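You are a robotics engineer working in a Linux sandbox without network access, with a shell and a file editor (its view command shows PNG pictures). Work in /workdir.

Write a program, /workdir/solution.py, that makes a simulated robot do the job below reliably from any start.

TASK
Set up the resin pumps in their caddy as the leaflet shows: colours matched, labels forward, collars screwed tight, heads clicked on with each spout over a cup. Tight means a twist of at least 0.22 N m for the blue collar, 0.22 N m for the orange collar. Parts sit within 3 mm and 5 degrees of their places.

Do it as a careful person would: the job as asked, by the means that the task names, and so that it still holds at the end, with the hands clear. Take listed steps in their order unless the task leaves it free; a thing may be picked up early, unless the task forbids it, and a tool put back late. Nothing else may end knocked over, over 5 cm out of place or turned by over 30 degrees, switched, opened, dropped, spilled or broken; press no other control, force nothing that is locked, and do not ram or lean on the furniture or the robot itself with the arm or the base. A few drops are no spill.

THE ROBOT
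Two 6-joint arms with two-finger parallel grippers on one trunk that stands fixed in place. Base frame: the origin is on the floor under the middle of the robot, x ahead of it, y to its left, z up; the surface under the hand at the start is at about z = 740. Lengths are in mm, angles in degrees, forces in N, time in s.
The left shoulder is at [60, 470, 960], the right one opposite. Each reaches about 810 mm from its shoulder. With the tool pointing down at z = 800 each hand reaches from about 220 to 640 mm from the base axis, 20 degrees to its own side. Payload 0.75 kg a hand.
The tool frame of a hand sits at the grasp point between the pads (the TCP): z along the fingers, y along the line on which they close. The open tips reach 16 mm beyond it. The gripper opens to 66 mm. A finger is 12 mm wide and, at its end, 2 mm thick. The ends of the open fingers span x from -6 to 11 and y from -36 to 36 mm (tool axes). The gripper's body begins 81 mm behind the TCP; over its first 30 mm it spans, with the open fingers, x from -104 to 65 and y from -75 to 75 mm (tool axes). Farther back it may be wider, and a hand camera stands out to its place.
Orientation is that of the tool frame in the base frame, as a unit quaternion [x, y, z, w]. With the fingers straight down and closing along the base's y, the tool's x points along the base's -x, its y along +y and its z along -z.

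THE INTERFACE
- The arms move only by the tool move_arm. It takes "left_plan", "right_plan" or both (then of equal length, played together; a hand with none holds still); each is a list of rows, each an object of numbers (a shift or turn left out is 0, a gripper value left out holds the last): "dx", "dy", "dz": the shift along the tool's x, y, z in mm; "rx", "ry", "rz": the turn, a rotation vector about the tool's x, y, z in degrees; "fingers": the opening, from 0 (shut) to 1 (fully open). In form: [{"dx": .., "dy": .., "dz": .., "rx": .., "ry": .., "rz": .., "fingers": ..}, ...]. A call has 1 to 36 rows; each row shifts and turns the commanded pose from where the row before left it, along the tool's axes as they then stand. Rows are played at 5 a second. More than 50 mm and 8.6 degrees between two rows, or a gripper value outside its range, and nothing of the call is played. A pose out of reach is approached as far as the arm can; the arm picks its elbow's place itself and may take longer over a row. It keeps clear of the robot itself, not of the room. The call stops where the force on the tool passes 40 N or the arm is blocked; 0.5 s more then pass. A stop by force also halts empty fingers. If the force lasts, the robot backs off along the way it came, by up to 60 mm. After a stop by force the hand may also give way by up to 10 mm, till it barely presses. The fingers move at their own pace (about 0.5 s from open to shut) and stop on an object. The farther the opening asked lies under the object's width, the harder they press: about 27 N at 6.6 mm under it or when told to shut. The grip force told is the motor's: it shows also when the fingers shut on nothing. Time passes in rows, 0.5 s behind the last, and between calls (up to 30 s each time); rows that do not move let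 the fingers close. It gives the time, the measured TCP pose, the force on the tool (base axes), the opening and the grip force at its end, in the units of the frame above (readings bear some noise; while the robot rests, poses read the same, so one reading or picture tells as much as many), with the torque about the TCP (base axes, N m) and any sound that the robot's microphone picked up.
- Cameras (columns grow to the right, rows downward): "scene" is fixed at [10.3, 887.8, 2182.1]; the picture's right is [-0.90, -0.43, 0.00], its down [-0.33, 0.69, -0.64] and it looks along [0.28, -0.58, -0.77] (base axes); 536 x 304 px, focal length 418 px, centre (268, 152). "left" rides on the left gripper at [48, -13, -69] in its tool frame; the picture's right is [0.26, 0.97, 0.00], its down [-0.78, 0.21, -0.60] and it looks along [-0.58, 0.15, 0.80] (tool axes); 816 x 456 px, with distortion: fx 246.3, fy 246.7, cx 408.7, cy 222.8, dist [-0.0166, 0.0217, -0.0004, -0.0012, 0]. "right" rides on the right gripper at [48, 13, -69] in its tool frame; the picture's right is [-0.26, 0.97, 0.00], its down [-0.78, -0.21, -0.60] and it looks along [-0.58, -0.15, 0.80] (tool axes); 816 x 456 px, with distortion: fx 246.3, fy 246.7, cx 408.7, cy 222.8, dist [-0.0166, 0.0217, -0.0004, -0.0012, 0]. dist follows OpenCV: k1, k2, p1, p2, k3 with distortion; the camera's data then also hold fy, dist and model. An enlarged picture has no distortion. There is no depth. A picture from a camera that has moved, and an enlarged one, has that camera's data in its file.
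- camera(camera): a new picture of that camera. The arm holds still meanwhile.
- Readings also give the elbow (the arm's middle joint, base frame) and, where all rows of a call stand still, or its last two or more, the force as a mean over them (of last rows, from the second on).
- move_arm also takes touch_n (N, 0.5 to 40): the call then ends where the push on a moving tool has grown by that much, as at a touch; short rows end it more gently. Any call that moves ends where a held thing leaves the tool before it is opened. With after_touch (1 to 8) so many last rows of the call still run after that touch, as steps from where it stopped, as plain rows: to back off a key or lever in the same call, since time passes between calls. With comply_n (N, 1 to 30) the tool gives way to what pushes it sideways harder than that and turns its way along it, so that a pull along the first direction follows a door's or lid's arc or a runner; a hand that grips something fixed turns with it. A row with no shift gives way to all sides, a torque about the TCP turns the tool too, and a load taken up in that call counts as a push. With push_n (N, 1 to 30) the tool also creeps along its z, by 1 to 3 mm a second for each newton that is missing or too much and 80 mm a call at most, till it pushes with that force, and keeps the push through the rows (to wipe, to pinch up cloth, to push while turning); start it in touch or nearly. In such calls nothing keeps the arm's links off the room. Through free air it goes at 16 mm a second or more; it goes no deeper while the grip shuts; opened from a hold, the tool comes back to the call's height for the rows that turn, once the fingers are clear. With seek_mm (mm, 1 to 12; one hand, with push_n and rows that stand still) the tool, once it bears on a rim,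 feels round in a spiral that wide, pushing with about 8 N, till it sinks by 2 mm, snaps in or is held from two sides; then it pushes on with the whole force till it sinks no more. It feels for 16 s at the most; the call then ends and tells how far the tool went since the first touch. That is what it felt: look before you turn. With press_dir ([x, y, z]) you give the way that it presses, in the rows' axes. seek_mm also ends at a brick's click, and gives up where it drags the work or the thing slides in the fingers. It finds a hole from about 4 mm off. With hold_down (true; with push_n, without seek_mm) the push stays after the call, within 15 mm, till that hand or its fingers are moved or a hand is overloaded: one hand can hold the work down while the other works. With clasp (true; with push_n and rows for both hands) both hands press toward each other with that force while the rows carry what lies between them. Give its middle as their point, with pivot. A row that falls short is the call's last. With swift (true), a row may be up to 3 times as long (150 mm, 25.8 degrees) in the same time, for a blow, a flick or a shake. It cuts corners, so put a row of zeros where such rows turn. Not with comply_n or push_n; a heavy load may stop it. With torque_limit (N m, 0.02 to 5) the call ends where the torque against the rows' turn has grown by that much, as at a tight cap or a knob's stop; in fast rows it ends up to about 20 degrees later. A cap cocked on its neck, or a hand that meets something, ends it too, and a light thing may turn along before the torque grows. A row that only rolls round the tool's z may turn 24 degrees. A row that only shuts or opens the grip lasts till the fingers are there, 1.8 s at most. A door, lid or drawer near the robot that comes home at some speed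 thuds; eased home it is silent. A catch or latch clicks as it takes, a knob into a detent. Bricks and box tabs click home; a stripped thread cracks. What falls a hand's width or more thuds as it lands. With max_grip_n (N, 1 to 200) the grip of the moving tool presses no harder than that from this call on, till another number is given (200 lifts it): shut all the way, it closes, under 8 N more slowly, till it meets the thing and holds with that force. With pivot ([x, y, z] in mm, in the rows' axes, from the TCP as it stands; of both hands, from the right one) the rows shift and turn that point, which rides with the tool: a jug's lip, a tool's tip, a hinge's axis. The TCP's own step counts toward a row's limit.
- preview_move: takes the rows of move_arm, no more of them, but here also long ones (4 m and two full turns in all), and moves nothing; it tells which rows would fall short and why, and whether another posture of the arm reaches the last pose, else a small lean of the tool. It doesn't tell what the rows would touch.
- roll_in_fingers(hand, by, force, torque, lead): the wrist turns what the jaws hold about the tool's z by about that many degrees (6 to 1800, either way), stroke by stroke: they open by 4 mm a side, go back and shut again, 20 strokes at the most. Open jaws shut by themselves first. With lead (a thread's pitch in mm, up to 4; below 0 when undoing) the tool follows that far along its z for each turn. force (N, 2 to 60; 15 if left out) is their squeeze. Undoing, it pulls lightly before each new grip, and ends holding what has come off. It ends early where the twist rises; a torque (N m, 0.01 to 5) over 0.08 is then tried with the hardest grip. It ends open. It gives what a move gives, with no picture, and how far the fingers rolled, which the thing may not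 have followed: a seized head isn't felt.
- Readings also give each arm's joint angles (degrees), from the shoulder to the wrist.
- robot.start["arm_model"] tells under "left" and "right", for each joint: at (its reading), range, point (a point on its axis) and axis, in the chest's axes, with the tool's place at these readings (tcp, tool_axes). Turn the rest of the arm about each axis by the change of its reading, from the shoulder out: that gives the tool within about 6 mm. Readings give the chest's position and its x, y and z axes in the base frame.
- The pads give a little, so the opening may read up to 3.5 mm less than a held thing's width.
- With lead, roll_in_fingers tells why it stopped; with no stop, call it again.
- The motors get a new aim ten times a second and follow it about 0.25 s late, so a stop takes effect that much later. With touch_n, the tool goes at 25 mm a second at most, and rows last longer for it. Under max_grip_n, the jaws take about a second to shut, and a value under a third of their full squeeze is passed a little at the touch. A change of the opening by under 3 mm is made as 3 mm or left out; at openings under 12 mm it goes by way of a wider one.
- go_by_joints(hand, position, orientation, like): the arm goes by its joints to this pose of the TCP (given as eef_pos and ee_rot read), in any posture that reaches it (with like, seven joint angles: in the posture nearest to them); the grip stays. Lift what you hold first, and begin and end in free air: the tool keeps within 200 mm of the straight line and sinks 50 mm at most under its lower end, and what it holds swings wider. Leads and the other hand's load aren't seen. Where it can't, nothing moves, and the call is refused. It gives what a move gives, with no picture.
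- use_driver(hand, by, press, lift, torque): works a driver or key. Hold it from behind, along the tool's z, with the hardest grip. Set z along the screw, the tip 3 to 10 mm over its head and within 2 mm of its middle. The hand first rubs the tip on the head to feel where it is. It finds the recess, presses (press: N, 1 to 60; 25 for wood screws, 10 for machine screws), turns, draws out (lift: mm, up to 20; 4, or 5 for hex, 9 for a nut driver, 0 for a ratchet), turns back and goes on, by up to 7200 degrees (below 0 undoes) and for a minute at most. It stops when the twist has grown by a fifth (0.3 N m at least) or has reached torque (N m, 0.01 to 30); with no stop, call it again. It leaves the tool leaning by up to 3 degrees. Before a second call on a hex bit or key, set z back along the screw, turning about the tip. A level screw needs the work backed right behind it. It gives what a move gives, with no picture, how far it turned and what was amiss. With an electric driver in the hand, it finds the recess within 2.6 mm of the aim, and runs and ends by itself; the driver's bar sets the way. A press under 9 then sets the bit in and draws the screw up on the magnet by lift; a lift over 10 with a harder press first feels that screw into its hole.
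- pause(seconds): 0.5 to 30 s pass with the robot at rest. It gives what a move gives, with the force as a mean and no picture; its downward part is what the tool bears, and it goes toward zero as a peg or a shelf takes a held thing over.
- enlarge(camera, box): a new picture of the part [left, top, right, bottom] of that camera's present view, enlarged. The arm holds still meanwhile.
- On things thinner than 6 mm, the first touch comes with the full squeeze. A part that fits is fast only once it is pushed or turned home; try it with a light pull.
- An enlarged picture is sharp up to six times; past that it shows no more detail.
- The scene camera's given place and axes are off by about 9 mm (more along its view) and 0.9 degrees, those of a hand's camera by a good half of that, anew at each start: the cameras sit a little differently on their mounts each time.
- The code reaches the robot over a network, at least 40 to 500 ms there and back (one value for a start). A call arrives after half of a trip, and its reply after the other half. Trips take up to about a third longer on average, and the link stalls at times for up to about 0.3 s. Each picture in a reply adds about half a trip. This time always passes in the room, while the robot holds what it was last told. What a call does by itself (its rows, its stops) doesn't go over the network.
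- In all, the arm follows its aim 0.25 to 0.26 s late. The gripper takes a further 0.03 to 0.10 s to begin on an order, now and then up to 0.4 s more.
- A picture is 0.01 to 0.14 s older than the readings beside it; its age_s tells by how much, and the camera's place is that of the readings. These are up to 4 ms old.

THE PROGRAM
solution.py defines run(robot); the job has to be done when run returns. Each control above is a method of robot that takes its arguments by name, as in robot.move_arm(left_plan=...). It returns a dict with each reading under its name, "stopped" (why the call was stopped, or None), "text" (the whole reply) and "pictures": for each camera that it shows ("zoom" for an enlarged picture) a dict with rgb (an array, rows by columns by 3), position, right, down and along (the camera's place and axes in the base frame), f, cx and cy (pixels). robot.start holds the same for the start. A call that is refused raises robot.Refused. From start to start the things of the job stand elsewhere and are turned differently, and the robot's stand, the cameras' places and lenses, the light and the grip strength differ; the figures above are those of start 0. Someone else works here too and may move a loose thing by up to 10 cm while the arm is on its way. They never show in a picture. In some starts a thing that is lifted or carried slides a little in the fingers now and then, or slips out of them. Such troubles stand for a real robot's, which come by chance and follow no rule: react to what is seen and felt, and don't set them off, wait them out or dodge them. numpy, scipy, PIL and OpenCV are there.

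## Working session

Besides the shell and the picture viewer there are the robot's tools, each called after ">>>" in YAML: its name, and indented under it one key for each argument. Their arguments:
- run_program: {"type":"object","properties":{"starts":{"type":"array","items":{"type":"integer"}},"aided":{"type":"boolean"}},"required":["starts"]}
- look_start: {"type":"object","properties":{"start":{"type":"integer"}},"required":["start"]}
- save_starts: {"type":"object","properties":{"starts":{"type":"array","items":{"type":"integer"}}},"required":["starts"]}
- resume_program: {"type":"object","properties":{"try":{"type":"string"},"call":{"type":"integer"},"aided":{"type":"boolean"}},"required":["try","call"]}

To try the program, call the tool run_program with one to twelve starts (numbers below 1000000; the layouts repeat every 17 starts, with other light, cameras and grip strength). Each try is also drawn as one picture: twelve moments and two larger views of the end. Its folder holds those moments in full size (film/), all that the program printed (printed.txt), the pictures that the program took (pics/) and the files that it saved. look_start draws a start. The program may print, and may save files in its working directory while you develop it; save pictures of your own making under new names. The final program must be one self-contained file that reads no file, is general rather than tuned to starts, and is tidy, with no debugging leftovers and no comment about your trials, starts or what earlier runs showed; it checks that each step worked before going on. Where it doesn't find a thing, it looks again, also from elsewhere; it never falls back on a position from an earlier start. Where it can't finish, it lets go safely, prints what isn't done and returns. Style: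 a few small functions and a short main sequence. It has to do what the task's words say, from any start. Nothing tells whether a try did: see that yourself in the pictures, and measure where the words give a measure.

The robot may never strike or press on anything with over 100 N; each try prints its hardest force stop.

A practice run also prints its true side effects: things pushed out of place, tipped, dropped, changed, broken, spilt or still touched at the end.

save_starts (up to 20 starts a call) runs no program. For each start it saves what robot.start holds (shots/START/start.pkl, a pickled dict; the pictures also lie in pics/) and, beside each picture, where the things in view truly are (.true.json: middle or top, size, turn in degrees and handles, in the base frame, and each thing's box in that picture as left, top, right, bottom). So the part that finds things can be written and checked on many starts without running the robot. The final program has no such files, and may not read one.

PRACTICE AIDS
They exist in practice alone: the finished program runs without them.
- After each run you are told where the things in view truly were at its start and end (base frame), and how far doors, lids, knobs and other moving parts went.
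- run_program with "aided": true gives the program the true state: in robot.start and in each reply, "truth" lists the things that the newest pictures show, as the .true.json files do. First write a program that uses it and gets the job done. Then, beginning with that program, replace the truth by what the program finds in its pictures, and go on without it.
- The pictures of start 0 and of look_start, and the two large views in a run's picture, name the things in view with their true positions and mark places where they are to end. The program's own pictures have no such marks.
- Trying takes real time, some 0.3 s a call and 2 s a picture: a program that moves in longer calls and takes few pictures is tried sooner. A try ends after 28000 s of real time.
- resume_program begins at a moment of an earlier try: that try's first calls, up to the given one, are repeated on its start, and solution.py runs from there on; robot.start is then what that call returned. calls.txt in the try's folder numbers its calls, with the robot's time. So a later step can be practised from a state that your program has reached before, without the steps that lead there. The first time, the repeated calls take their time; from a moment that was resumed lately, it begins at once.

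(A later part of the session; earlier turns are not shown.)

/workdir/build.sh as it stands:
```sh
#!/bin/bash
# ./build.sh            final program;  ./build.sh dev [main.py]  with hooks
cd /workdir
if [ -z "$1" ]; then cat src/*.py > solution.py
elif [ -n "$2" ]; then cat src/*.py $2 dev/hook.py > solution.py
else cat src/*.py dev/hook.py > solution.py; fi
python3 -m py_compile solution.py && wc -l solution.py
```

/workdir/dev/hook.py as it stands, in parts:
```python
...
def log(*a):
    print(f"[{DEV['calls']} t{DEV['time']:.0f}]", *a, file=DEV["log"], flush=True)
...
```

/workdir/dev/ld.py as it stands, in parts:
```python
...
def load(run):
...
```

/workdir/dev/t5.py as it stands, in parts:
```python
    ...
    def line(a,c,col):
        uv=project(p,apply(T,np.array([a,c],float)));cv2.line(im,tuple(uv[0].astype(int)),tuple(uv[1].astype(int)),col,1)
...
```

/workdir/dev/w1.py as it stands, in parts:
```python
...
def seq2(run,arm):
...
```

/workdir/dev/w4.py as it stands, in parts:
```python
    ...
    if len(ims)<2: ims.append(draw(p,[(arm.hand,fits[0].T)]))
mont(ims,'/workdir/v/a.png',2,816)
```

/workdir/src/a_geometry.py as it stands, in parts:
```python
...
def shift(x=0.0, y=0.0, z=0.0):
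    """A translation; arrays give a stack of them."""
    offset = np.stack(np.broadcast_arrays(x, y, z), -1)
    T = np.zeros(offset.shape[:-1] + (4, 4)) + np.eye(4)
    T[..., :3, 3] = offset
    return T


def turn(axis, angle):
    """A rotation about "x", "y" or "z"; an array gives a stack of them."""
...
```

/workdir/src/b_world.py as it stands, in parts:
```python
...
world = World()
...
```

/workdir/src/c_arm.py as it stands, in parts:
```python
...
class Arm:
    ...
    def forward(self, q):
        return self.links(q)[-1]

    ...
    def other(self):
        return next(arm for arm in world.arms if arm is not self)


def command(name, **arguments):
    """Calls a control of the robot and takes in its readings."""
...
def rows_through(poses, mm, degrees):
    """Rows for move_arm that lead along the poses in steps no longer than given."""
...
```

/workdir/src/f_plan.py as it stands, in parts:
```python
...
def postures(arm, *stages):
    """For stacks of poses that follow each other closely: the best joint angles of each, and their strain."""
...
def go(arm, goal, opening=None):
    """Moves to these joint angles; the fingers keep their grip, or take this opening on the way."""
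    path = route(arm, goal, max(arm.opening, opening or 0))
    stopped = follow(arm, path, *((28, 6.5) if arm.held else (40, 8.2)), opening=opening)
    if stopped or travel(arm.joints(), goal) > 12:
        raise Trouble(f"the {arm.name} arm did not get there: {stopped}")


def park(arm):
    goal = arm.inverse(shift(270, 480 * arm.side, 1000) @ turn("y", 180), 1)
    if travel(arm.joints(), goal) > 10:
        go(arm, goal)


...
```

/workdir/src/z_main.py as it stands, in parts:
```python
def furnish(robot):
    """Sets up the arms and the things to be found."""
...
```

>>> run_program:
  starts: [0,2,11,7]
  aided: true

```text
start 0: the program ran to its end; ended at 1331 s after 689 calls; force stops 0; side effects: none; picture: runs/017_start0/film.png
truly, at the start (base frame, mm): pump caddy middle [482.0, -96.0, 760.0], turned -165.0 degrees; square resin bottle middle [627.0, 120.0, 812.0], turned -43.0 degrees; blue pump middle [621.0, -404.0, 830.0], turned -87.0 degrees; dosing cup middle [490.0, 148.0, 769.0], turned -107.0 degrees; square hardener bottle middle [512.0, 238.0, 812.0], turned -83.0 degrees; orange pump middle [616.0, -324.0, 830.0], turned -87.0 degrees; dosing cup middle [399.0, 272.0, 756.0], turned 65.0 degrees; blue collar middle [421.0, -298.0, 754.0], turned 157.0 degrees; blue pump head middle [514.0, -355.0, 771.0], turned 93.0 degrees; orange collar middle [432.0, -445.0, 755.0], turned 174.0 degrees; orange pump head middle [537.0, -470.0, 753.0], turned -111.0 degrees; bottle board middle [531.0, 173.0, 744.0], turned -97.0 degrees; pump board middle [543.0, -368.0, 806.0], turned -87.0 degrees
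truly, at the end (base frame, mm): pump caddy middle [343.0, -82.0, 760.0], turned 176.0 degrees; square resin bottle middle [395.0, -114.0, 820.0], turned 176.0 degrees; dosing cup middle [490.0, 148.0, 769.0], turned -107.0 degrees; square hardener bottle middle [287.0, -107.0, 820.0], turned 176.0 degrees; orange pump middle [288.0, -106.0, 842.0], turned -163.0 degrees; dosing cup middle [399.0, 272.0, 756.0], turned 65.0 degrees; blue collar middle [395.0, -114.0, 889.0], turned -39.0 degrees; blue pump head middle [514.0, -355.0, 771.0], turned 93.0 degrees; orange collar middle [432.0, -445.0, 755.0], turned 174.0 degrees; orange pump head middle [537.0, -470.0, 753.0], turned -111.0 degrees; bottle board middle [531.0, 173.0, 744.0], turned -97.0 degrees; pump board middle [544.0, -368.0, 806.0], turned -87.0 degrees
the blue bottle does not show in the fingers
cannot find the blue collar
cannot find the blue collar
cannot find the blue collar
cannot find the blue collar
le "solution.py", line 2049, in run
    try: _run(Spy(robot))
         ~~~~^^^^^^^^^^^^
  File "solution.py", line 1952, in run
    assemble()
    ~~~~~~~~^^
  File "solution.py", line 1941, in assemble
    attempt(install, world.one("collar", colour), colour)
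    ~~~~~~~^^^^^^^^^^^^^^^^^^^^^^^^^^^^^^^^^^^^^^^^^^^^^^
  File "solution.py", line 1914, in attempt
    return step(*arguments)
  File "solution.py", line 2027, in g
    try: r = f(*a, **k)
             ~^^^^^^^^^
  File "solution.py", line 1862, in install
    locate(thing, 1)
    ~~~~~~^^^^^^^^^^
  File "solution.py", line 2027, in g
    try: r = f(*a, **k)
             ~^^^^^^^^^
  File "solution.py", line 1256, in locate
    search(thing, near=last)
    ~~~~~~^^^^^^^^^^^^^^^^^^
  File "solution.py", line 1249, in search
    raise Trouble("cannot find the " + ", ".join(missing))
<run_path>.Trouble: cannot find the blue collar

start 2: the program ran to its end; ended at 1019 s after 445 calls; force stops 0; side effects: none; picture: runs/017_start2/film.png
truly, at the start (base frame, mm): pump caddy middle [625.0, -94.0, 760.0], turned -103.0 degrees; square resin bottle middle [670.0, 126.0, 812.0], turned 176.0 degrees; blue pump middle [642.0, -388.0, 830.0], turned -93.0 degrees; dosing cup middle [456.0, 58.0, 769.0], turned -93.0 degrees; square hardener bottle middle [610.0, 238.0, 812.0], turned -111.0 degrees; orange pump middle [647.0, -308.0, 830.0], turned -93.0 degrees; dosing cup middle [497.0, 142.0, 769.0], turned 81.0 degrees; blue collar middle [634.0, -446.0, 757.0], turned 133.0 degrees; blue pump head middle [501.0, -327.0, 758.0], turned -123.0 degrees; orange collar middle [458.0, -250.0, 754.0], turned -85.0 degrees; orange pump head middle [558.0, -413.0, 758.0], turned 108.0 degrees; pump board middle [570.0, -343.0, 806.0], turned -93.0 degrees
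truly, at the end (base frame, mm): pump caddy middle [341.0, -78.0, 760.0], turned 178.0 degrees; square resin bottle middle [395.0, -108.0, 820.0], turned 178.0 degrees; blue pump middle [395.0, -108.0, 842.0], turned 175.0 degrees; dosing cup middle [456.0, 58.0, 769.0], turned -93.0 degrees; square hardener bottle middle [286.0, -105.0, 820.0], turned 178.0 degrees; orange pump middle [286.0, -105.0, 842.0], turned 63.0 degrees; dosing cup middle [497.0, 142.0, 769.0], turned 81.0 degrees; blue collar middle [395.0, -108.0, 883.0], turned -153.0 degrees; blue pump head middle [501.0, -328.0, 758.0], turned -123.0 degrees; orange collar middle [286.0, -105.0, 889.0], turned 13.0 degrees; orange pump head middle [559.0, -414.0, 758.0], turned 107.0 degrees; bottle board middle [562.0, 154.0, 744.0], turned -90.0 degrees; pump board middle [571.0, -344.0, 806.0], turned -93.0 degrees
the right arm cannot go straight there
the right arm cannot go straight there
no clear way for the left arm
no clear way for the left arm
no clear way for the left arm
no clear way for the left arm
.py", line 2027, in g
    try: r = f(*a, **k)
             ~^^^^^^^^^
  File "solution.py", line 1862, in install
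    locate(thing, 1)
    ~~~~~~^^^^^^^^^^
  File "solution.py", line 2027, in g
    try: r = f(*a, **k)
             ~^^^^^^^^^
  File "solution.py", line 1260, in locate
    directions.append(view(looker, thing, slant, directions))
                      ~~~~^^^^^^^^^^^^^^^^^^^^^^^^^^^^^^^^^^
  File "solution.py", line 1211, in view
    make_way(arm)
    ~~~~~~~~^^^^^
  File "solution.py", line 1151, in make_way
    park(arm.other())
    ~~~~^^^^^^^^^^^^^
  File "solution.py", line 1111, in park
    go(arm, goal)
    ~~^^^^^^^^^^^
  File "solution.py", line 1102, in go
    path = route(arm, goal, max(arm.opening, opening or 0))
  File "solution.py", line 1097, in route
    raise Trouble(f"no clear way for the {arm.name} arm")
<run_path>.Trouble: no clear way for the left arm

start 11: the program ran to its end; ended at 1654 s after 823 calls; force stops 0; side effects: none; picture: runs/017_start11/film.png
truly, at the start (base frame, mm): pump caddy middle [570.0, -106.0, 760.0], turned -90.0 degrees; square resin bottle middle [579.0, 102.0, 812.0], turned -85.0 degrees; blue pump middle [595.0, -378.0, 830.0], turned -85.0 degrees; dosing cup middle [474.0, 111.0, 769.0], turned -56.0 degrees; square hardener bottle middle [495.0, 236.0, 812.0], turned 156.0 degrees; orange pump middle [588.0, -298.0, 830.0], turned -85.0 degrees; dosing cup middle [415.0, 212.0, 769.0], turned -12.0 degrees; blue collar middle [402.0, -257.0, 754.0], turned -13.0 degrees; blue pump head middle [369.0, -458.0, 752.0], turned -138.0 degrees; orange collar middle [602.0, -443.0, 755.0], turned 12.0 degrees; orange pump head middle [515.0, -400.0, 769.0], turned -64.0 degrees; bottle board middle [507.0, 137.0, 744.0], turned -94.0 degrees; pump board middle [517.0, -344.0, 806.0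], turned -85.0 degrees; leaflet middle [762.0, -18.0, 873.0], turned -89.0 degrees
truly, at the end (base frame, mm): pump caddy middle [336.0, -93.0, 760.0], turned -177.0 degrees; square resin bottle middle [392.0, -118.0, 820.0], turned -177.0 degrees; dosing cup middle [474.0, 111.0, 769.0], turned -56.0 degrees; square hardener bottle middle [283.0, -124.0, 820.0], turned -177.0 degrees; dosing cup middle [415.0, 212.0, 769.0], turned -12.0 degrees; blue collar middle [392.0, -118.0, 887.0], turned 38.0 degrees; blue pump head middle [402.0, -94.0, 921.0], turned 158.0 degrees; orange collar middle [283.0, -124.0, 883.0], turned -172.0 degrees; orange pump head middle [515.0, -404.0, 769.0], turned -63.0 degrees; pump board middle [516.0, -348.0, 806.0], turned -84.0 degrees
the left arm did not get there: None
the fingers did not get hold of the blue head
cannot find the blue head
cannot find the blue head
cannot find the blue head
:
  File "solution.py", line 2049, in run
    try: _run(Spy(robot))
         ~~~~^^^^^^^^^^^^
  File "solution.py", line 1952, in run
    assemble()
    ~~~~~~~~^^
  File "solution.py", line 1944, in assemble
    attempt(install, world.one("head", colour), colour)
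    ~~~~~~~^^^^^^^^^^^^^^^^^^^^^^^^^^^^^^^^^^^^^^^^^^^^
  File "solution.py", line 1914, in attempt
    return step(*arguments)
  File "solution.py", line 2027, in g
    try: r = f(*a, **k)
             ~^^^^^^^^^
  File "solution.py", line 1862, in install
    locate(thing, 1)
    ~~~~~~^^^^^^^^^^
  File "solution.py", line 2027, in g
    try: r = f(*a, **k)
             ~^^^^^^^^^
  File "solution.py", line 1256, in locate
    search(thing, near=last)
    ~~~~~~^^^^^^^^^^^^^^^^^^
  File "solution.py", line 1249, in search
    raise Trouble("cannot find the " + ", ".join(missing))
<run_path>.Trouble: cannot find the blue head

start 7: the program ran to its end; ended at 750 s after 392 calls; force stops 0; side effects: none; picture: runs/017_start7/film.png
truly, at the start (base frame, mm): pump caddy middle [518.0, -95.0, 760.0], turned -90.0 degrees; square resin bottle middle [618.0, 80.0, 812.0], turned 1.0 degrees; blue pump middle [593.0, -394.0, 830.0], turned -86.0 degrees; dosing cup middle [474.0, 147.0, 769.0], turned -172.0 degrees; square hardener bottle middle [571.0, 215.0, 812.0], turned -114.0 degrees; orange pump middle [588.0, -314.0, 830.0], turned -86.0 degrees; dosing cup middle [457.0, 255.0, 769.0], turned -179.0 degrees; blue collar middle [625.0, -253.0, 753.0], turned -168.0 degrees; blue pump head middle [537.0, -407.0, 758.0], turned 180.0 degrees; orange collar middle [401.0, -379.0, 755.0], turned 128.0 degrees; orange pump head middle [454.0, -493.0, 753.0], turned -16.0 degrees; bottle board middle [538.0, 168.0, 744.0], turned -91.0 degrees; pump board middle [516.0, -359.0, 806.0], turned -86.0 degrees
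truly, at the end (base frame, mm): pump caddy middle [351.0, -90.0, 760.0], turned -176.0 degrees; square resin bottle middle [408.0, -113.0, 820.0], turned -176.0 degrees; blue pump middle [410.0, -113.0, 842.0], turned -57.0 degrees; dosing cup middle [474.0, 147.0, 769.0], turned -172.0 degrees; square hardener bottle middle [299.0, -121.0, 820.0], turned -176.0 degrees; orange pump middle [300.0, -120.0, 842.0], turned -73.0 degrees; dosing cup middle [457.0, 255.0, 769.0], turned -179.0 degrees; blue collar middle [624.0, -253.0, 753.0], turned -168.0 degrees; blue pump head middle [536.0, -407.0, 758.0], turned 179.0 degrees; orange collar middle [399.0, -379.0, 755.0], turned 128.0 degrees; orange pump head middle [453.0, -494.0, 753.0], turned -15.0 degrees; pump board middle [514.0, -359.0, 806.0], turned -87.0 degrees; leaflet middle [818.0, -107.0, 873.0], turned -90.0 degrees; bottle board middle [538.0, 168.0, 744.0], turned -91.0 degrees
no grip takes the blue collar to its place
no grip takes the blue collar to its place
no grip takes the blue collar to its place
no grip takes the blue collar to its place
^^
  File "solution.py", line 1941, in assemble
    attempt(install, world.one("collar", colour), colour)
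    ~~~~~~~^^^^^^^^^^^^^^^^^^^^^^^^^^^^^^^^^^^^^^^^^^^^^^
  File "solution.py", line 1914, in attempt
    return step(*arguments)
  File "solution.py", line 2027, in g
    try: r = f(*a, **k)
             ~^^^^^^^^^
  File "solution.py", line 1866, in install
    arm, arrived = carry_towards(thing, place)
                   ~~~~~~~~~~~~~^^^^^^^^^^^^^^
  File "solution.py", line 1697, in carry_towards
    _, options, grip, second, place = plan_transfer(thing, goal)
                                      ~~~~~~~~~~~~~^^^^^^^^^^^^^
  File "solution.py", line 2027, in g
    try: r = f(*a, **k)
             ~^^^^^^^^^
  File "solution.py", line 1507, in plan_transfer
    raise Trouble(f"no grip takes the {thing} to its place")
<run_path>.Trouble: no grip takes the blue collar to its place
```

```bash
cd /workdir && cat > dev/ls_ <<'E'
#!/bin/bash
# ls_ run [from] [to] : outline of a log
awk -v a=${2:-0} -v b=${3:-99999} '{n=substr($1,2)+0} n>=a && n<=b' /workdir/runs/$1/log.txt | grep -E '>> (install|tighten|hand_over|wiggle|recover|drag|scan|click|aim)|<< (plan|ease|refit)|!! (install|tighten|bring|click|aim)|SITS|ROLL|real|sound|heard|click' | sed -e 's/ t[0-9]*\]/]/; s/  */ /g; s/\[ /[/g; s/>> //; s/<< //; s/ cpu .*//; s/ease_down/ease/' | cut -c1-${W:-150} | awk '{k=$2; if (k=="scan" && last=="scan") next; last=k; if (k=="install"||k=="tighten"||k=="!!") printf "\n"; printf "%s ", $0}'; echo
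E
chmod +x dev/ls_; W=420 dev/ls_ 017_start11
```

```text
[4] scan right 15 [64] refit 1 [75] drag_caddy caddy [96] drag_caddy caddy [111] drag_caddy caddy [127] drag_caddy caddy [142] drag_caddy caddy 
[142] install bottle [147] SITS orange bottle [419.4 -9.4 0.5 -26.8] [147] plan 1.6 left w27.4 h0 lean-70 at[0. 0. 119.] None [289.3 -124.9 756. ] 
[159] !! install the left arm did not get there: None [159] recover [162] refit 1 [175] ease -2.4 
[177] install orange bottle [179] SITS orange bottle [185. -18.2 0.4 -46.7] [179] plan 0.8 left w27.4 h0 lean-70 at[0. 0. 119.] None [289. -124.8 756. ] [216] ease -0.5 [221] SITS orange bottle [1. 0.5 0.2 -0.1] 
[221] install bottle [226] SITS blue bottle [289.6 -10.2 0.9 92.2] [226] plan 2.0 left w27.4 h165 lean-70 at[0. 0. 119.] None [399.4 -120.9 756. ] [264] ease 0.3 [269] SITS blue bottle [0.5 -0.3 0.1 -0.3] 
[269] install blue pump blue [271] SITS blue pump [330.8 -13.1 0.2 0. ] [271] plan 0.6 right w8.0 h330 lean-50 at[0. 0. 27.] None [399.8 -120.6 883.7] [305] ease 0.5 [310] SITS blue pump [2.3 0.2 0.3 0. ] 
[310] install orange pump orange [312] SITS orange pump [351.3 -13.1 0.1 -0. ] [312] plan 0.6 right w8.0 h345 lean-50 at[0. 0. 27.] None [290.3 -125.9 884.5] [347] ease 0.5 [352] SITS orange pump [1.8 -0.5 0.2 0. ] 
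[352] install blue collar blue [354] refit 0 [356] SITS blue collar [152.9 -128.8 17.3 0. ] [356] plan 2.4 right w35.7 h0 lean-20 at[3.4 0. 18.9] None [400.4 -117.8 875.7] [392] ease 4.4 [392] wiggle right  [395] ease 3.4 [400] refit 1 [400] SITS blue collar [2.5 5.3 1. -0. ] 
[400] tighten blue collar [408] ROLL {'stopped': None, 'time': 713.3, 'stops so far': 1, 'fingers rolled': 205.0, 'strokes': 5} [409] ROLL {'stopped': 'the arm has no room for the strokes', 'time': 770.0, 'stops so far': 1, 'fingers rolled': 3.0, 'strokes': 3} [410] ROLL {'stopped': None, 'time': 832.9, 'stops so far': 1, 'fingers rolled': 3.0, 'strokes': 3} [414] SITS blue collar [2.2 4.4 0.8 -0. ] 
[414] install orange collar orange [416] SITS orange collar [449.7 -126.5 22.8 0. ] [416] plan 4.4 right w35.7 h105 lean0 at[0. -0. 19.5] None [290.5 -124. 875.9] [452] ease -6.5 [457] refit 1 [457] SITS orange collar [0.6 5.2 0.4 -0. ] 
[457] tighten orange collar [470] ROLL {'stopped': None, 'time': 993.0, 'stops so far': 1, 'fingers rolled': 516.0, 'strokes': 5} [471] ROLL {'stopped': 'the grip shut on nothing', 'time': 1061.4, 'stops so far': 1, 'fingers rolled': 224.0, 'strokes': 3} [472] ROLL {'stopped': 'the jaws are shut, and hold nothing', 'time': 1063.5, 'stops so far': 1, 'fingers rolled': 0.0, 'strokes': 0} [476] SITS orange collar [1.3 1.1 1.1 -0. ] 
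[476] install blue head blue [478] SITS blue head [324.6 -147.2 178.5 -140.4] [478] plan 9.6 right w17.0 h120 lean170 at[0.9 -1.5 -3.8] w26.0 h210 lean40 at[0. 0. 19.] [400.1 -118. 907.9] 
[487] !! install the fingers did not get hold of the blue head [487] recover 
[487] install blue head blue [489] SITS blue head [325.1 -148.3 178.4 -140.1] [489] plan 9.7 right w17.0 h120 lean170 at[0.9 -1.5 -3.8] w26.0 h210 lean40 at[0. 0. 19.] [400.1 -118. 907.9] [501] hand_over right 26.0 [538] ease 1.6 [544] refit 0 [547] refit 0 [550] refit 0 [551] scan right 15 
[643] !! install cannot find the blue head [643] recover 
[643] install blue head blue [643] scan right 15 
[731] !! install cannot find the blue head [731] recover 
[731] install blue head blue [731] scan right 15 
[823] !! install cannot find the blue head [823] recover [823] real 832 
```

```bash
cd /workdir && cat > dev/lg <<'E'
#!/bin/bash
# lg run from to : compact log
awk -v a=${2:-0} -v b=${3:-99999} '{n=substr($1,2)+0} n>=a && n<=b' /workdir/runs/$1/log.txt | grep -v 'settle\|>> ease\|>> refit' | sed -e 's/ t[0-9]*\]/]/; s/move_arm //; s/  */ /g; s/\[ /[/g; s/ {} / /; s/ err / /; s/fused //' | cut -c1-${W:-170}
E
W=600 dev/lg 017_start11 405 410 | grep -v PIC; W=600 dev/lg 017_start11 468 472| grep -v PIC;  dev/lg 017_start11 154 160; dev/lg 017_start11 441 453 | grep -v 'right 3'
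```

```text
[405] blue collar q 0.85 seen 0.88 chi 1 [6.7 -3.1 1.1] tilt 0/0 yaw -102/-115
[406] right 5 [393.1, -121.4, 890.2] F [1.1, 1.5, 3.1] w 55.4 stops so far: 1
[407] right 2 {'max_grip_n': 20} [392.9, -121.1, 888.9] F [0.6, 0.1, 3.8] w 33.9 stops so far: 1
[408] roll_in_fingers right 0 {'hand': 'right', 'by': 1080, 'force': 15, 'torque': 0.3, 'lead': 3} [389.9, -119.0, 882.8] F [-1.6, 1.6, 2.7] w 65.5 stops so far: 1 | fingers rolled: 205.0 | strokes: 5
[408] ROLL {'stopped': None, 'time': 713.3, 'stops so far': 1, 'fingers rolled': 205.0, 'strokes': 5}
[409] roll_in_fingers right 0 {'hand': 'right', 'by': 1080, 'force': 15, 'torque': 0.3, 'lead': 3} [393.3, -121.0, 883.2] F [-2.3, -3.2, 3.8] w 32.0 stops so far: 1 | fingers rolled: 3.0 | strokes: 3 | stopped: the arm has no room for the strokes
[409] ROLL {'stopped': 'the arm has no room for the strokes', 'time': 770.0, 'stops so far': 1, 'fingers rolled': 3.0, 'strokes': 3}
[410] roll_in_fingers right 0 {'hand': 'right', 'by': 1080, 'force': 15, 'torque': 0.3, 'lead': 3} [392.0, -118.7, 884.2] F [1.6, 2.8, 4.1] w 65.5 stops so far: 1 | fingers rolled: 3.0 | strokes: 3
[410] ROLL {'stopped': None, 'time': 832.9, 'stops so far': 1, 'fingers rolled': 3.0, 'strokes': 3}
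[410] >> let_go right 56
[468] right 3 [283.5, -127.5, 889.8] F [-2.6, -2.5, -0.8] w 56.2 stops so far: 1
[469] right 2 {'max_grip_n': 20} [283.6, -127.3, 890.0] F [-2.4, -1.6, 1.2] w 34.7 stops so far: 1
[470] roll_in_fingers right 0 {'hand': 'right', 'by': 1080, 'force': 15, 'torque': 0.3, 'lead': 3} [282.2, -124.7, 881.8] F [0.6, -0.1, 0.1] w 65.9 stops so far: 1 | fingers rolled: 516.0 | strokes: 5
[470] ROLL {'stopped': None, 'time': 993.0, 'stops so far': 1, 'fingers rolled': 516.0, 'strokes': 5}
[471] roll_in_fingers right 0 {'hand': 'right', 'by': 1080, 'force': 15, 'torque': 0.3, 'lead': 3} [287.1, -125.4, 881.1] F [2.7, 4.1, 2.6] w 47.2 stops so far: 1 | fingers rolled: 224.0 | strokes: 3 | stopped: the grip shut on nothing
[471] ROLL {'stopped': 'the grip shut on nothing', 'time': 1061.4, 'stops so far': 1, 'fingers rolled': 224.0, 'strokes': 3}
[472] roll_in_fingers right 0 {'hand': 'right', 'by': 1080, 'force': 15, 'torque': 0.3, 'lead': 3} [287.1, -125.4, 881.2] F [3.6, 3.2, 3.2] w 47.2 stops so far: 1 | fingers rolled: 0.0 | strokes: 0 | stopped: the jaws are shut, and hold nothing
[472] ROLL {'stopped': 'the jaws are shut, and hold nothing', 'time': 1063.5, 'stops so far': 1, 'fingers rolled': 0.0, 'strokes': 0}
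[472] >> let_go right 56
[154] left 5 [489.8, 234.3, 863.4] F [11.2, -1.5, -4.5] w 47.2 stops so far: 1
[155] left 2 {'max_grip_n': 200} [489.5, 234.1, 863.7] F [12.1, -0.8, 0.2] w 24.6 stops so far: 1
[156] left 7 [487.1, 235.2, 902.7] F [6.1, -0.5, -8.6] w 24.6 stops so far: 1
[157] PIC 53 left f 511
[157] orange bottle q 0.76 seen 0.53 chi 4 [5.5 -2.7 -2. ] tilt 2/1 yaw 66/156
[157] >> set_down left 
[158] left 36 [522.9, 102.7, 939.3] F [-0.9, 0.0, -0.4] w 24.6 stops so far: 1
[159] left 27 [453.4, -22.6, 964.6] F [-0.3, 3.6, 0.5] w 24.6 left hand out of reach, approached as far as the arm can: row 12 (row 12: the arm can't take that pose from 
[159] !! set_down the left arm did not get there: None
[159] !! install the left arm did not get there: None
[159] >> recover
[159] >> set_down left 
[160] left 36 [242.3, 78.4, 925.2] F [6.5, -6.4, -6.8] w 24.6 stops so far: 1
[441] PIC 129 left f 877
[441] orange collar q 0.79 seen 0.77 chi 1 [6.5 -1.1 0.5] tilt 1/0 yaw 168/-173
[441] orange pump q 1.00 seen 0.15 chi 1 [5.9 -2.8 0. ] tilt 0/0 yaw -178/-176
[441] orange pump q 0.96 seen 0.31 chi 2 [5.9 -3. 0. ] tilt 1/0 yaw -178/-176
[442] right 5 [285.1, -127.6, 913.3] F [1.4, 1.3, 3.4] w 35.1 stops so far: 1
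[443] PIC 130 right f 502
[443] orange collar q 0.91 seen 0.94 chi 0 [5.6 -2.2 0.8] tilt 1/0 yaw 167/-173
[444] PIC 131 left f 920
[444] orange collar q 0.87 seen 0.57 chi 5 [5.9 -2.1 0.6] tilt 1/0 yaw 167/-173
[444] orange pump q 0.78 seen 0.10 chi 1 [5.8 -3. 0.1] tilt 1/0 yaw -178/-176
[444] orange pump q 0.95 seen 0.22 chi 4 [5.8 -3.1 0. ] tilt 1/0 yaw -178/-176
[444] fine [-0.9 0.5] 3 [0.1 0.1 0.4] z 893.9
[445] fine [1. 1.1] 0 [0.7 -0.5 -0. ] z 888.4
[446] fine [0.2 -0.3] 3 [0.5 -0.3 -0.1] z 886.4
[447] fine [0. -0.] 3 [0. -0. -0.] z 881.5
[448] fine [0. -0.] 3 [0. -0. 0.] z 880.3
[449] fine [0. -0.] 3 [0. -0. 0.] z 880.1
[450] fine [0. -0.] 3 [0. -0. 0.] z 879.7
[451] fine [0. -0.] 3 [0. -0. 0.] z 875.6
[452] << ease_down -6.5
[452] >> let_go right 55.1
[453] right 2 [283.5, -124.9, 883.5] F [-0.9, -0.8, 4.1] w 54.6 stops so far: 1
```

```bash
cd /workdir && W=420 dev/ls_ 017_start2 250; W=600 dev/lg 017_start2 360 445 | grep 'roll_in\|!!' | head; W=420 dev/ls_ 017_start0 200 520; cat runs/017_start2/printed.txt | head -5
```

```text
[252] ease 12.8 [252] wiggle right  [259] ease 0.4 [264] SITS blue pump [3. -1.6 0.7 0. ] 
[264] install orange pump orange [266] SITS orange pump [416. -12.6 0.2 -0. ] [266] plan 0.6 right w8.0 h240 lean-50 at[0. 0. 27.] None [281.4 -109.1 883.5] [300] ease 0.3 [305] refit 1 [305] SITS orange pump [1.8 -2. 0.2 0. ] 
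[305] install blue collar blue [307] SITS blue collar [413.8 -123.8 0.3 -0. ] [307] plan 3.8 right w35.7 h240 lean-40 at[-1.6 -2.8 13.3] None [394.8 -112.8 874.1] [326] refit 1 [345] ease 10.4 [345] wiggle right  [349] ease 3.6 [354] refit 1 [354] SITS blue collar [2.1 5.2 1.5 -0. ] 
[354] tighten blue collar [366] ROLL {'stopped': None, 'time': 685.9, 'fingers rolled': 177.0, 'strokes': 5} [367] ROLL {'stopped': 'the arm has no room for the strokes', 'time': 713.1, 'fingers rolled': 3.0, 'strokes': 3} [368] ROLL {'stopped': 'the arm has no room for the strokes', 'time': 737.1, 'fingers rolled': 3.0, 'strokes': 3} 
[369] !! tighten the right arm cannot go straight there [369] recover 
[369] tighten blue collar [379] ROLL {'stopped': None, 'time': 819.7, 'fingers rolled': 309.0, 'strokes': 6} [380] ROLL {'stopped': 'the arm has no room for the strokes', 'time': 846.0, 'fingers rolled': 3.0, 'strokes': 3} [381] ROLL {'stopped': 'the grip shut on nothing', 'time': 891.4, 'fingers rolled': 0.0, 'strokes': 0} 
[382] !! tighten the right arm cannot go straight there [382] recover 
[382] tighten blue collar [396] ROLL {'stopped': 'the force on the tool changed by as much as was asked; the commanded pose is now the measured one', 'time': 947.8, 'fingers rolled': 150.0, 'strokes': 2} [397] ROLL {'stopped': 'the jaws are shut, and hold nothing', 'time': 957.1, 'fingers rolled': 0.0, 'strokes': 0} [398] ROLL {'stopped': 'the jaws are shut, and hold nothing', 'time': 959.3, 'fingers rolled': 0.0, 'strokes': 0} [402] SITS blue collar [2.4 1.7 1.1 -0. ] 
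[402] install orange collar orange [404] SITS orange collar [228. -127.2 20.8 -0. ] [404] plan 2.7 right w35.7 h345 lean-20 at[3.3 -0.9 18.9] None [282.2 -109.6 873.8] [443] ease 2.3 
[445] !! install no clear way for the left arm [445] recover 
[445] install orange collar orange 
[445] !! install no clear way for the left arm [445] recover 
[445] install orange collar orange 
[445] !! install no clear way for the left arm [445] recover 
[445] install orange collar orange 
[445] !! install no clear way for the left arm [445] recover [445] real 520 
[366] roll_in_fingers right 0 {'hand': 'right', 'by': 1080, 'force': 15, 'torque': 0.3, 'lead': 3} [392.1, -101.8, 887.6] F [1.0, -0.1, 2.1] w 65.5 fingers rolled: 177.0 | strokes: 5
[367] roll_in_fingers right 0 {'hand': 'right', 'by': 1080, 'force': 15, 'torque': 0.3, 'lead': 3} [391.8, -104.4, 885.1] F [3.6, 3.7, 1.1] w 33.5 fingers rolled: 3.0 | strokes: 3 | stopped: the arm has no room for the strokes
[368] roll_in_fingers right 0 {'hand': 'right', 'by': 1080, 'force': 15, 'torque': 0.3, 'lead': 3} [392.3, -103.8, 884.9] F [-2.5, -0.7, 0.3] w 33.3 fingers rolled: 3.0 | strokes: 3 | stopped: the arm has no room for the strokes
[369] !! let_go the right arm cannot go straight there
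[369] !! tighten the right arm cannot go straight there
[379] roll_in_fingers right 0 {'hand': 'right', 'by': 1080, 'force': 15, 'torque': 0.3, 'lead': 3} [395.4, -100.0, 881.2] F [-0.8, 0.8, 0.3] w 66.0 fingers rolled: 309.0 | strokes: 6
[380] roll_in_fingers right 0 {'hand': 'right', 'by': 1080, 'force': 15, 'torque': 0.3, 'lead': 3} [396.7, -97.7, 881.6] F [-0.9, -0.8, 0.7] w 32.5 fingers rolled: 3.0 | strokes: 3 | stopped: the arm has no room for the strokes
[381] roll_in_fingers right 0 {'hand': 'right', 'by': 1080, 'force': 15, 'torque': 0.3, 'lead': 3} [409.0, -91.6, 887.4] F [3.4, 3.7, 2.0] w 0.0 fingers rolled: 0.0 | strokes: 0 | stopped: the grip shut on nothing
[382] !! let_go the right arm cannot go straight there
[382] !! tighten the right arm cannot go straight there
[203] SITS blue bottle [356.4 -16.1 0.8 3.7] [203] plan 1.4 right w27.4 h285 lean-50 at[1. -3.7 122.2] None [393.6 -118.6 756. ] [240] ease 0.2 [245] SITS blue bottle [4.3 0.5 1.3 0. ] 
[245] install blue pump blue [247] SITS blue pump [368. -13.2 1.3 -0. ] [247] plan 0.6 right w8.0 h330 lean-50 at[0. 0. 27.] None [395. -117.9 884.5] [281] ease 0.3 [286] SITS blue pump [0.5 -1.2 0.5 0. ] 
[286] install orange pump orange [288] SITS orange pump [397.5 -12.2 0.6 -0. ] [288] plan 0.6 right w8.0 h330 lean-50 at[0. 0. 27.] None [283.5 -110.6 885.2] [324] ease -0.5 [329] SITS orange pump [3.1 -0.7 1. -0. ] 
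[329] install blue collar blue [331] SITS blue collar [188.1 -124.8 19.4 -0. ] [331] plan 2.4 right w35.7 h0 lean-30 at[5. 0. 18.2] None [396.4 -116.9 875.4] [368] ease 4.2 [368] wiggle right  [372] ease -6.8 [377] refit 0 [380] refit 0 [383] refit 0 [384] scan right 15 
[455] !! install cannot find the blue collar [455] recover 
[455] install blue collar blue [455] scan right 15 
the right arm cannot go straight there
the right arm cannot go straight there
no clear way for the left arm
no clear way for the left arm
no clear way for the left arm
```

```bash
cd /workdir && dev/lg 017_start11 446 452 | grep 'right 3'; dev/lg 017_start11 481 487 | grep -v PIC;  W=300 dev/lg 017_start11 526 544 | grep -v 'fused'; grep -o 'row 12 (.*' runs/017_start11/log.txt | head -2
```

```text
[446] right 3 [284.9, -126.9, 906.0] F [1.6, 1.7, 1.3] w 35.1 stops so far: 1
[447] right 3 [284.6, -126.4, 901.1] F [-1.4, -1.5, 1.8] w 35.1 stops so far: 1
[448] right 3 [284.5, -126.3, 900.0] F [-1.4, -2.5, 8.7] w 35.1 stops so far: 1
[449] right 3 [284.4, -126.4, 899.8] F [-4.9, -6.8, 10.2] w 35.1 stops so far: 1
[450] right 3 [284.1, -126.3, 899.4] F [-4.7, -6.9, 14.8] w 35.1 stops so far: 1
[451] right 3 [283.4, -125.7, 895.3] F [-5.5, -6.8, 13.3] w 35.1 stops so far: 1
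[452] right 3 [283.5, -124.6, 889.3] F [-4.8, -4.9, 11.3] w 34.7 stops so far: 1
[481] blue head q 0.91 seen 0.75 chi 2 [5.2 -2.7 -0. ] tilt 179/180 yaw -48/-138
[482] right 6 [358.8, -437.2, 793.4] F [1.7, 0.2, 2.5] w 37.4 stops so far: 1
[483] blue head q 0.87 seen 0.69 chi 4 [5.1 -2.7 -0.1] tilt 179/180 yaw -48/-138
[484] right 5 [353.6, -438.6, 768.7] F [1.2, 1.0, 3.5] w 37.4 stops so far: 1
[485] right 2 {'max_grip_n': 20} [352.6, -438.5, 767.8] F [4.3, 1.1, 2.6] w 24.6 stops so far: 1
[485] >> let_go right 37.0
[486] right 2 [352.4, -439.5, 767.7] F [-0.4, -0.4, 1.2] w 36.7 stops so far: 1
[487] right 6 [359.1, -437.3, 810.3] F [-1.0, -0.5, -4.1] w 36.7 stops so far: 1
[487] !! pick_up the fingers did not get hold of the blue head
[487] !! install the fingers did not get hold of the blue head
[487] >> recover
[487] >> install blue head blue
[487] >> locate blue head 1
[526] PIC 151 left f 411
[526] blue head q 0.92 seen 0.97 chi 0 [8. -0.9 0.4] tilt 1/2 yaw 93/-177
[527] PIC 152 right f 927
[527] blue head q 0.92 seen 0.76 chi 1 [8.2 -0.9 0.2] tilt 1/2 yaw 93/-177
[527] blue pump q 0.82 seen 0.12 chi 3 [8.6 -1.2 -0.4] tilt 1/0 yaw -42/-17
[527] blue pump q 0.95 seen 0.12 chi 1 [8.6 -1.2 -0.4] tilt 1/0 yaw -42/-17
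[527] fine [0.1 0.9] 3 [0.3 0.3 0. ] z 932.2
[528] left 3 [392.4, -115.9, 939.1] F [-1.8, 2.7, 1.0] w 24.2 stops so far: 1
[528] fine [0.8 0.2] 0 [-0.5 -0.2 0. ] z 924.9
[529] left 3 [392.3, -115.5, 938.4] F [-3.8, 4.6, 1.0] w 24.2 stops so far: 1
[529] fine [0.9 -0.3] 0 [-0.7 -0.3 0.1] z 924.1
[530] left 3 [394.9, -116.1, 938.8] F [0.6, -1.4, 2.1] w 24.2 stops so far: 1
[530] fine [-1.8 0.4] 0 [-0.3 0.2 -0.6] z 924.5
[531] left 3 [392.5, -115.3, 936.9] F [-4.0, 5.2, 1.1] w 24.2 stops so far: 1
[531] fine [0.7 -0.5] 3 [-0.7 -0.2 -0.1] z 922.6
[532] left 3 [393.7, -116.6, 932.8] F [-0.7, -1.5, 3.2] w 24.2 stops so far: 1
[532] fine [-0.6 0.9] 0 [-0.5 -0.1 -0.2] z 918.6
[533] left 3 [392.6, -114.6, 927.8] F [-4.3, 7.6, -0.6] w 24.2 stops so far: 1
[533] fine [0. -0.] 3 [-0. -0. -0.] z 913.5
[534] left 3 [392.6, -115.0, 923.9] F [-7.0, 10.3, 1.8] w 24.2 stops so far: 1
[534] fine [0. -0.] 3 [-0. -0. -0.] z 909.6
[535] left 3 [393.1, -116.0, 923.8] F [-5.5, 7.8, 3.2] w 24.2 stops so far: 1
[535] fine [0. 0.] 3 [-0. -0. -0.] z 909.5
[536] left 3 [393.5, -116.3, 923.7] F [-6.0, 10.3, 3.9] w 24.2 stops so far: 1
[536] fine [-0. 0.] 3 [-0. -0. -0.] z 909.4
[537] left 3 [394.2, -117.4, 923.5] F [-2.3, 2.3, 7.0] w 24.2 stops so far: 1
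[537] fine [-0. 0.] 3 [-0. -0. -0.] z 909.2
[538] left 3 [394.8, -118.5, 923.6] F [-3.5, 4.3, 7.2] w 24.2 stops so far: 1
[538] << ease_down 1.6
[539] left 6 {'push_n': 20, 'press_dir': [0.6731935337436925, 0.04282176496951702, 0.7382254144707936]} [396.8, -124.5, 923.3] F [-2.6, 0.2, 16.9] w 23.8 stops so far: 1
[539] >> let_go left 44.2
[540] left 2 [392.8, -116.4, 887.0] F [0.2, -1.8, 2.2] w 43.7 stops so far: 1
[541] left 6 [381.2, -85.9, 909.6] F [6.2, -11.9, -1.9] w 43.7 stops so far: 1
[541] >> locate blue head 1
[542] left 19 [260.9, 484.6, 997.9] F [4.4, -1.5, 1.9] w 43.7 stops so far: 1
[543] right 11 [381.2, -110.6, 982.7] F [-6.2, -7.6, -2.4] w 65.9 stops so far: 1
[544] PIC 153 right f 680
[544] << refit 0
row 12 (row 12: the arm can't take that pose from this posture; short by 4.0 mm and 2.0 degrees) | stops so far: 1
```

```bash
cd /workdir && cat > dev/m_stair.py <<'E'

def run(robot):
    furnish(robot)
    left, right = world.arms
    for arm, T in ((left, shift(392, -116, 940) @ turn("z", 110) @ turn("y", 180 - 50)), (right, shift(392, -116, 930) @ turn("z", 50) @ turn("y", 180))):
        park(arm.other())
        go(arm, postures(arm, T[None])[0][0, 0])
        c = arm.readings.copy()
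        for j, d in ((4, 0.1), (3, 0.15), (1, 0.2), (0, 0.1), (2, 0.12)):
            for k in [1] * 8 + [-1] * 12 + [1] * 4:
                n = c.copy(); n[j] += k * d
                command("move_arm", **{arm.name + "_plan": rows_through(arm.forward(np.array([c, n])), 40, 8) + [{}] * 2}); c = n
E
./build.sh dev dev/m_stair.py; python3 - <<'E'
import pickle
c,s=pickle.load(open('/workdir/runs/017_start11/calls.pkl','rb'))
for n in (155,157,158,159): print(n+1,c[n][2]['left_joint angles'])
E
```

```text
2065 solution.py
156 [7.7, 46.6, 0.0, 73.2, 61.8, 95.9, 55.2]
158 [40.7, 25.2, 0.0, 88.4, -16.3, 24.9, -55.3]
159 [51.8, 27.0, 0.0, 90.7, -54.1, 1.4, -82.0]
160 [43.6, 20.1, 0.0, 105.3, 57.5, 69.7, 28.3]
```

>>> run_program:
  starts: [11]
  aided: true

```text
start 11: the program ran to its end; ended at 3 s after 1 calls; force stops 0; side effects: none; picture: runs/018_start11/film.png
truly, at the start (base frame, mm): pump caddy middle [570.0, -106.0, 760.0], turned -90.0 degrees; square resin bottle middle [579.0, 102.0, 812.0], turned -85.0 degrees; blue pump middle [595.0, -378.0, 830.0], turned -85.0 degrees; dosing cup middle [474.0, 111.0, 769.0], turned -56.0 degrees; square hardener bottle middle [495.0, 236.0, 812.0], turned 156.0 degrees; orange pump middle [588.0, -298.0, 830.0], turned -85.0 degrees; dosing cup middle [415.0, 212.0, 769.0], turned -12.0 degrees; blue collar middle [402.0, -257.0, 754.0], turned -13.0 degrees; blue pump head middle [369.0, -458.0, 752.0], turned -138.0 degrees; orange collar middle [602.0, -443.0, 755.0], turned 12.0 degrees; orange pump head middle [515.0, -400.0, 769.0], turned -64.0 degrees; bottle board middle [507.0, 137.0, 744.0], turned -94.0 degrees; pump board middle [517.0, -344.0, 806.0], turned -85.0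 degrees; leaflet middle [762.0, -18.0, 873.0], turned -89.0 degrees
truly, at the end (base frame, mm): pump caddy middle [570.0, -106.0, 760.0], turned -90.0 degrees; square resin bottle middle [579.0, 102.0, 812.0], turned -85.0 degrees; blue pump middle [595.0, -378.0, 830.0], turned -85.0 degrees; dosing cup middle [474.0, 111.0, 769.0], turned -56.0 degrees; square hardener bottle middle [495.0, 236.0, 812.0], turned 156.0 degrees; orange pump middle [588.0, -298.0, 830.0], turned -85.0 degrees; dosing cup middle [415.0, 212.0, 769.0], turned -12.0 degrees; blue collar middle [402.0, -257.0, 754.0], turned -13.0 degrees; blue pump head middle [369.0, -458.0, 752.0], turned -138.0 degrees; orange collar middle [602.0, -443.0, 755.0], turned 12.0 degrees; orange pump head middle [515.0, -400.0, 769.0], turned -64.0 degrees; bottle board middle [507.0, 137.0, 744.0], turned -94.0 degrees; pump board middle [517.0, -344.0, 806.0], turned -85.0 degrees; leaflet middle [762.0, -18.0, 873.0], turned -89.0 degrees
run
    go(arm, postures(arm, T[None])[0][0, 0])
    ~~^^^^^^^^^^^^^^^^^^^^^^^^^^^^^^^^^^^^^^
  File "solution.py", line 1102, in go
    path = route(arm, goal, max(arm.opening, opening or 0))
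  File "solution.py", line 1086, in route
    ends = room.clearance(np.array([start, goal]), opening, load, 25)
  File "solution.py", line 1054, in clearance
    return np.minimum(self.gaps(carry(links[-1], balls[:, :3]), balls[:, 3], limit), self.gaps(forearm, 45, limit))
                      ~~~~~~~~~^^^^^^^^^^^^^^^^^^^^^^^^^^^^^^^^^^^^^^^^^^^^^^^^^^^^
  File "solution.py", line 1043, in gaps
    near = self.tree.query(points, distance_upper_bound=limit + np.max(radii))[0]
           ~~~~~~~~~~~~~~~^^^^^^^^^^^^^^^^^^^^^^^^^^^^^^^^^^^^^^^^^^^^^^^^^^^^
  File "scipy/spatial/_ckdtree.pyx", line 794, in scipy.spatial._ckdtree.cKDTree.query
ValueError: 'x' must be finite, check for nan or inf values
```

```bash
cd /workdir/dev && cat > w5.py <<'E'
from w1 import *
im=np.full((760,1800,3),255,np.uint8)
for row,arm in enumerate(world.arms):
    o=seq2(sys.argv[1],arm);o=[x for x in o if x[5]==3][-120:]
    print(o[0][3])
    for b,j in enumerate((4,3,1,0,2)):
        s=o[24*b:24*b+24];c=np.array([x[1] for x in s]);q=np.array([x[2] for x in s])
        x0,y0=20+360*b,230+380*row
        for g in np.arange(-1,1.6,.5): cv2.line(im,(x0,y0-int(g*120)),(x0+330,y0-int(g*120)),(230,230,230))
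        def pl(v,col,w): cv2.polylines(im,[np.int32(np.c_[x0+14*np.arange(24),y0-120*v])],False,col,w)
        for k,col in enumerate(((200,200,0),(0,160,0),(200,0,200),(0,150,255),(255,0,0))): pl(q[:,k]-q[0,k]+(k==j)*(q[0,k]-c[0,k]),col,2 if k==j else 1)
        pl(c[:,j]-c[0,j],(0,0,0),1);cv2.putText(im,f'j{j}',(x0,y0-180),0,.7,0,2)
cv2.imwrite('/workdir/v/a.png',im)
E
python3 w5.py 018_start11
```

```text
Traceback (most recent call last):
  File "/workdir/dev/w5.py", line 5, in <module>
    print(o[0][3])
          ~^^^
IndexError: list index out of range
```

View /workdir/v/a.png

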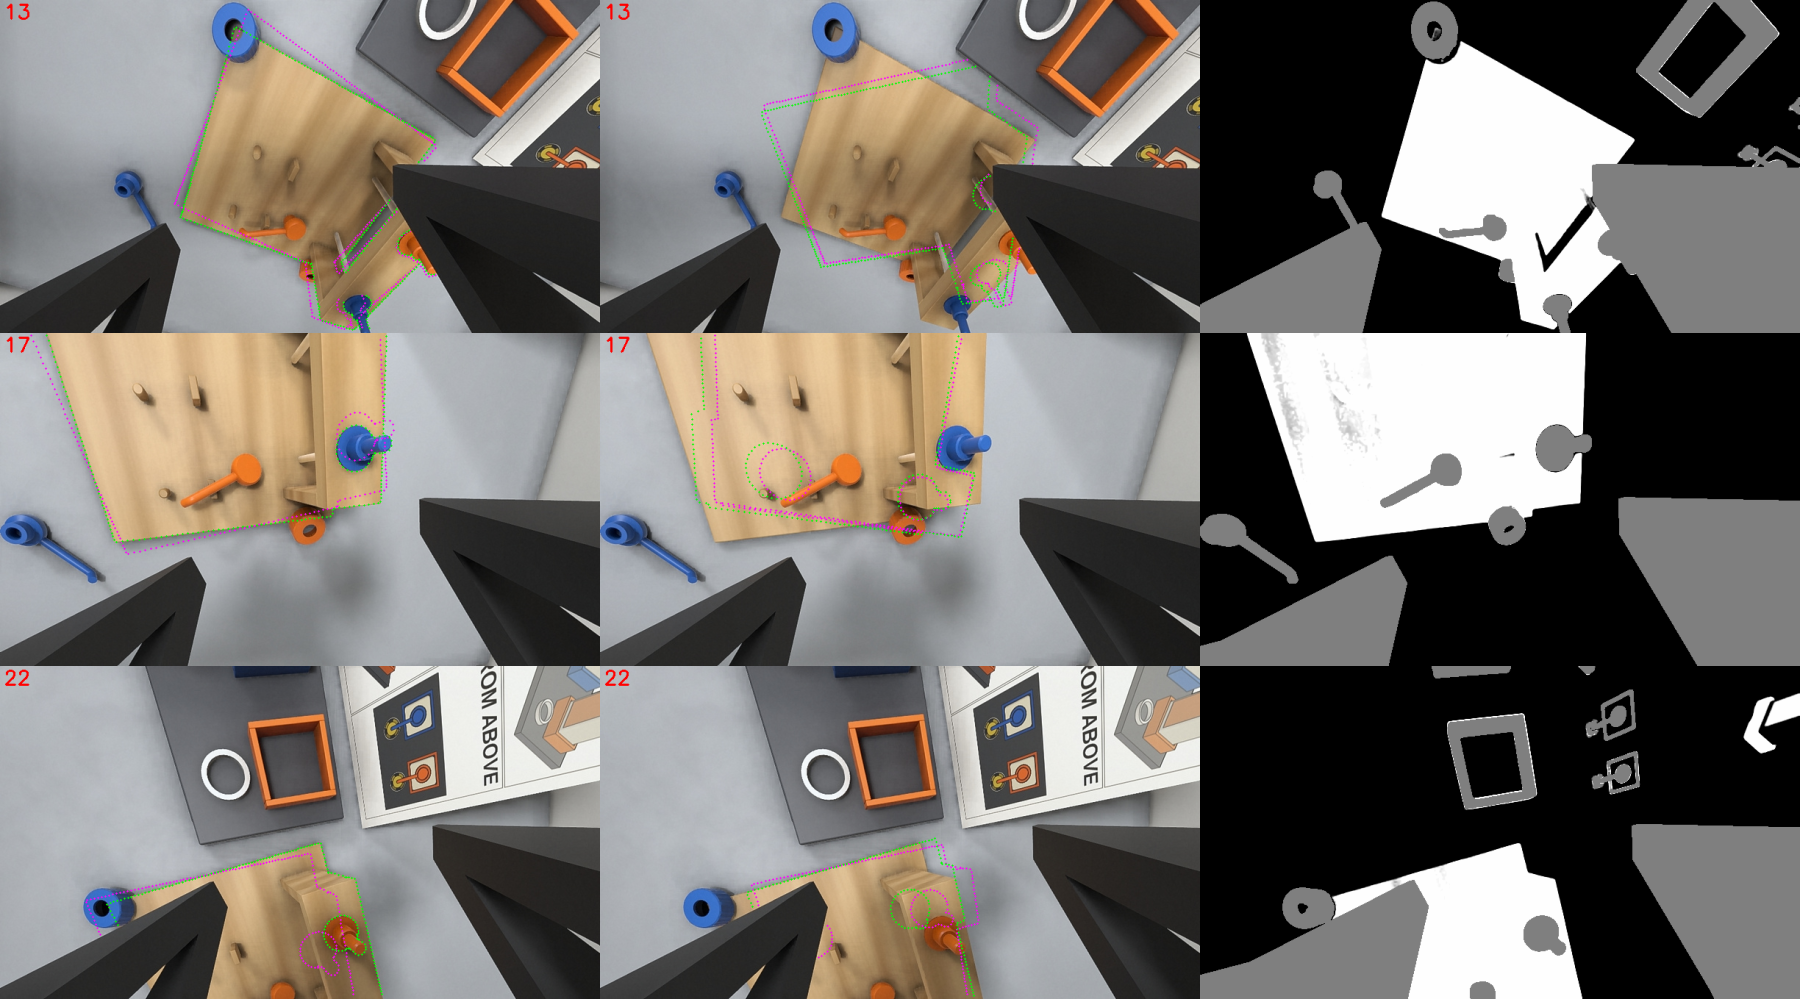

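```bash
cd /workdir && python3 - <<'E'
import pickle
c,s=pickle.load(open('/workdir/runs/017_start11/calls.pkl','rb'))
print(c[530][2]['left_joint angles'],c[446][2]['right_joint angles'])
a=c[530][2]['left_joint angles'];b=c[446][2]['right_joint angles']
import numpy as np
L=np.delete(a,2)*[-1,1,1,-1,1,-1];R=np.delete(b,2)*1.0
s=open('dev/m_stair.py').read()
import re
s=re.sub(r'for arm, T in .*:',f'for arm, T in ((left, np.array({L.tolist()})), (right, np.array({R.tolist()}))):',s).replace('postures(arm, T[None])[0][0, 0]','T - (0, 3, 0, 0, 0, 0)')
open('dev/m_stair.py','w').write(s)
E
./build.sh dev dev/m_stair.py
```

```text
[59.9, 42.9, 0.0, 56.9, 2.8, 39.8, -5.1] [55.8, 18.2, 0.0, 96.7, 2.3, 68.6, 145.9]
2065 solution.py
```

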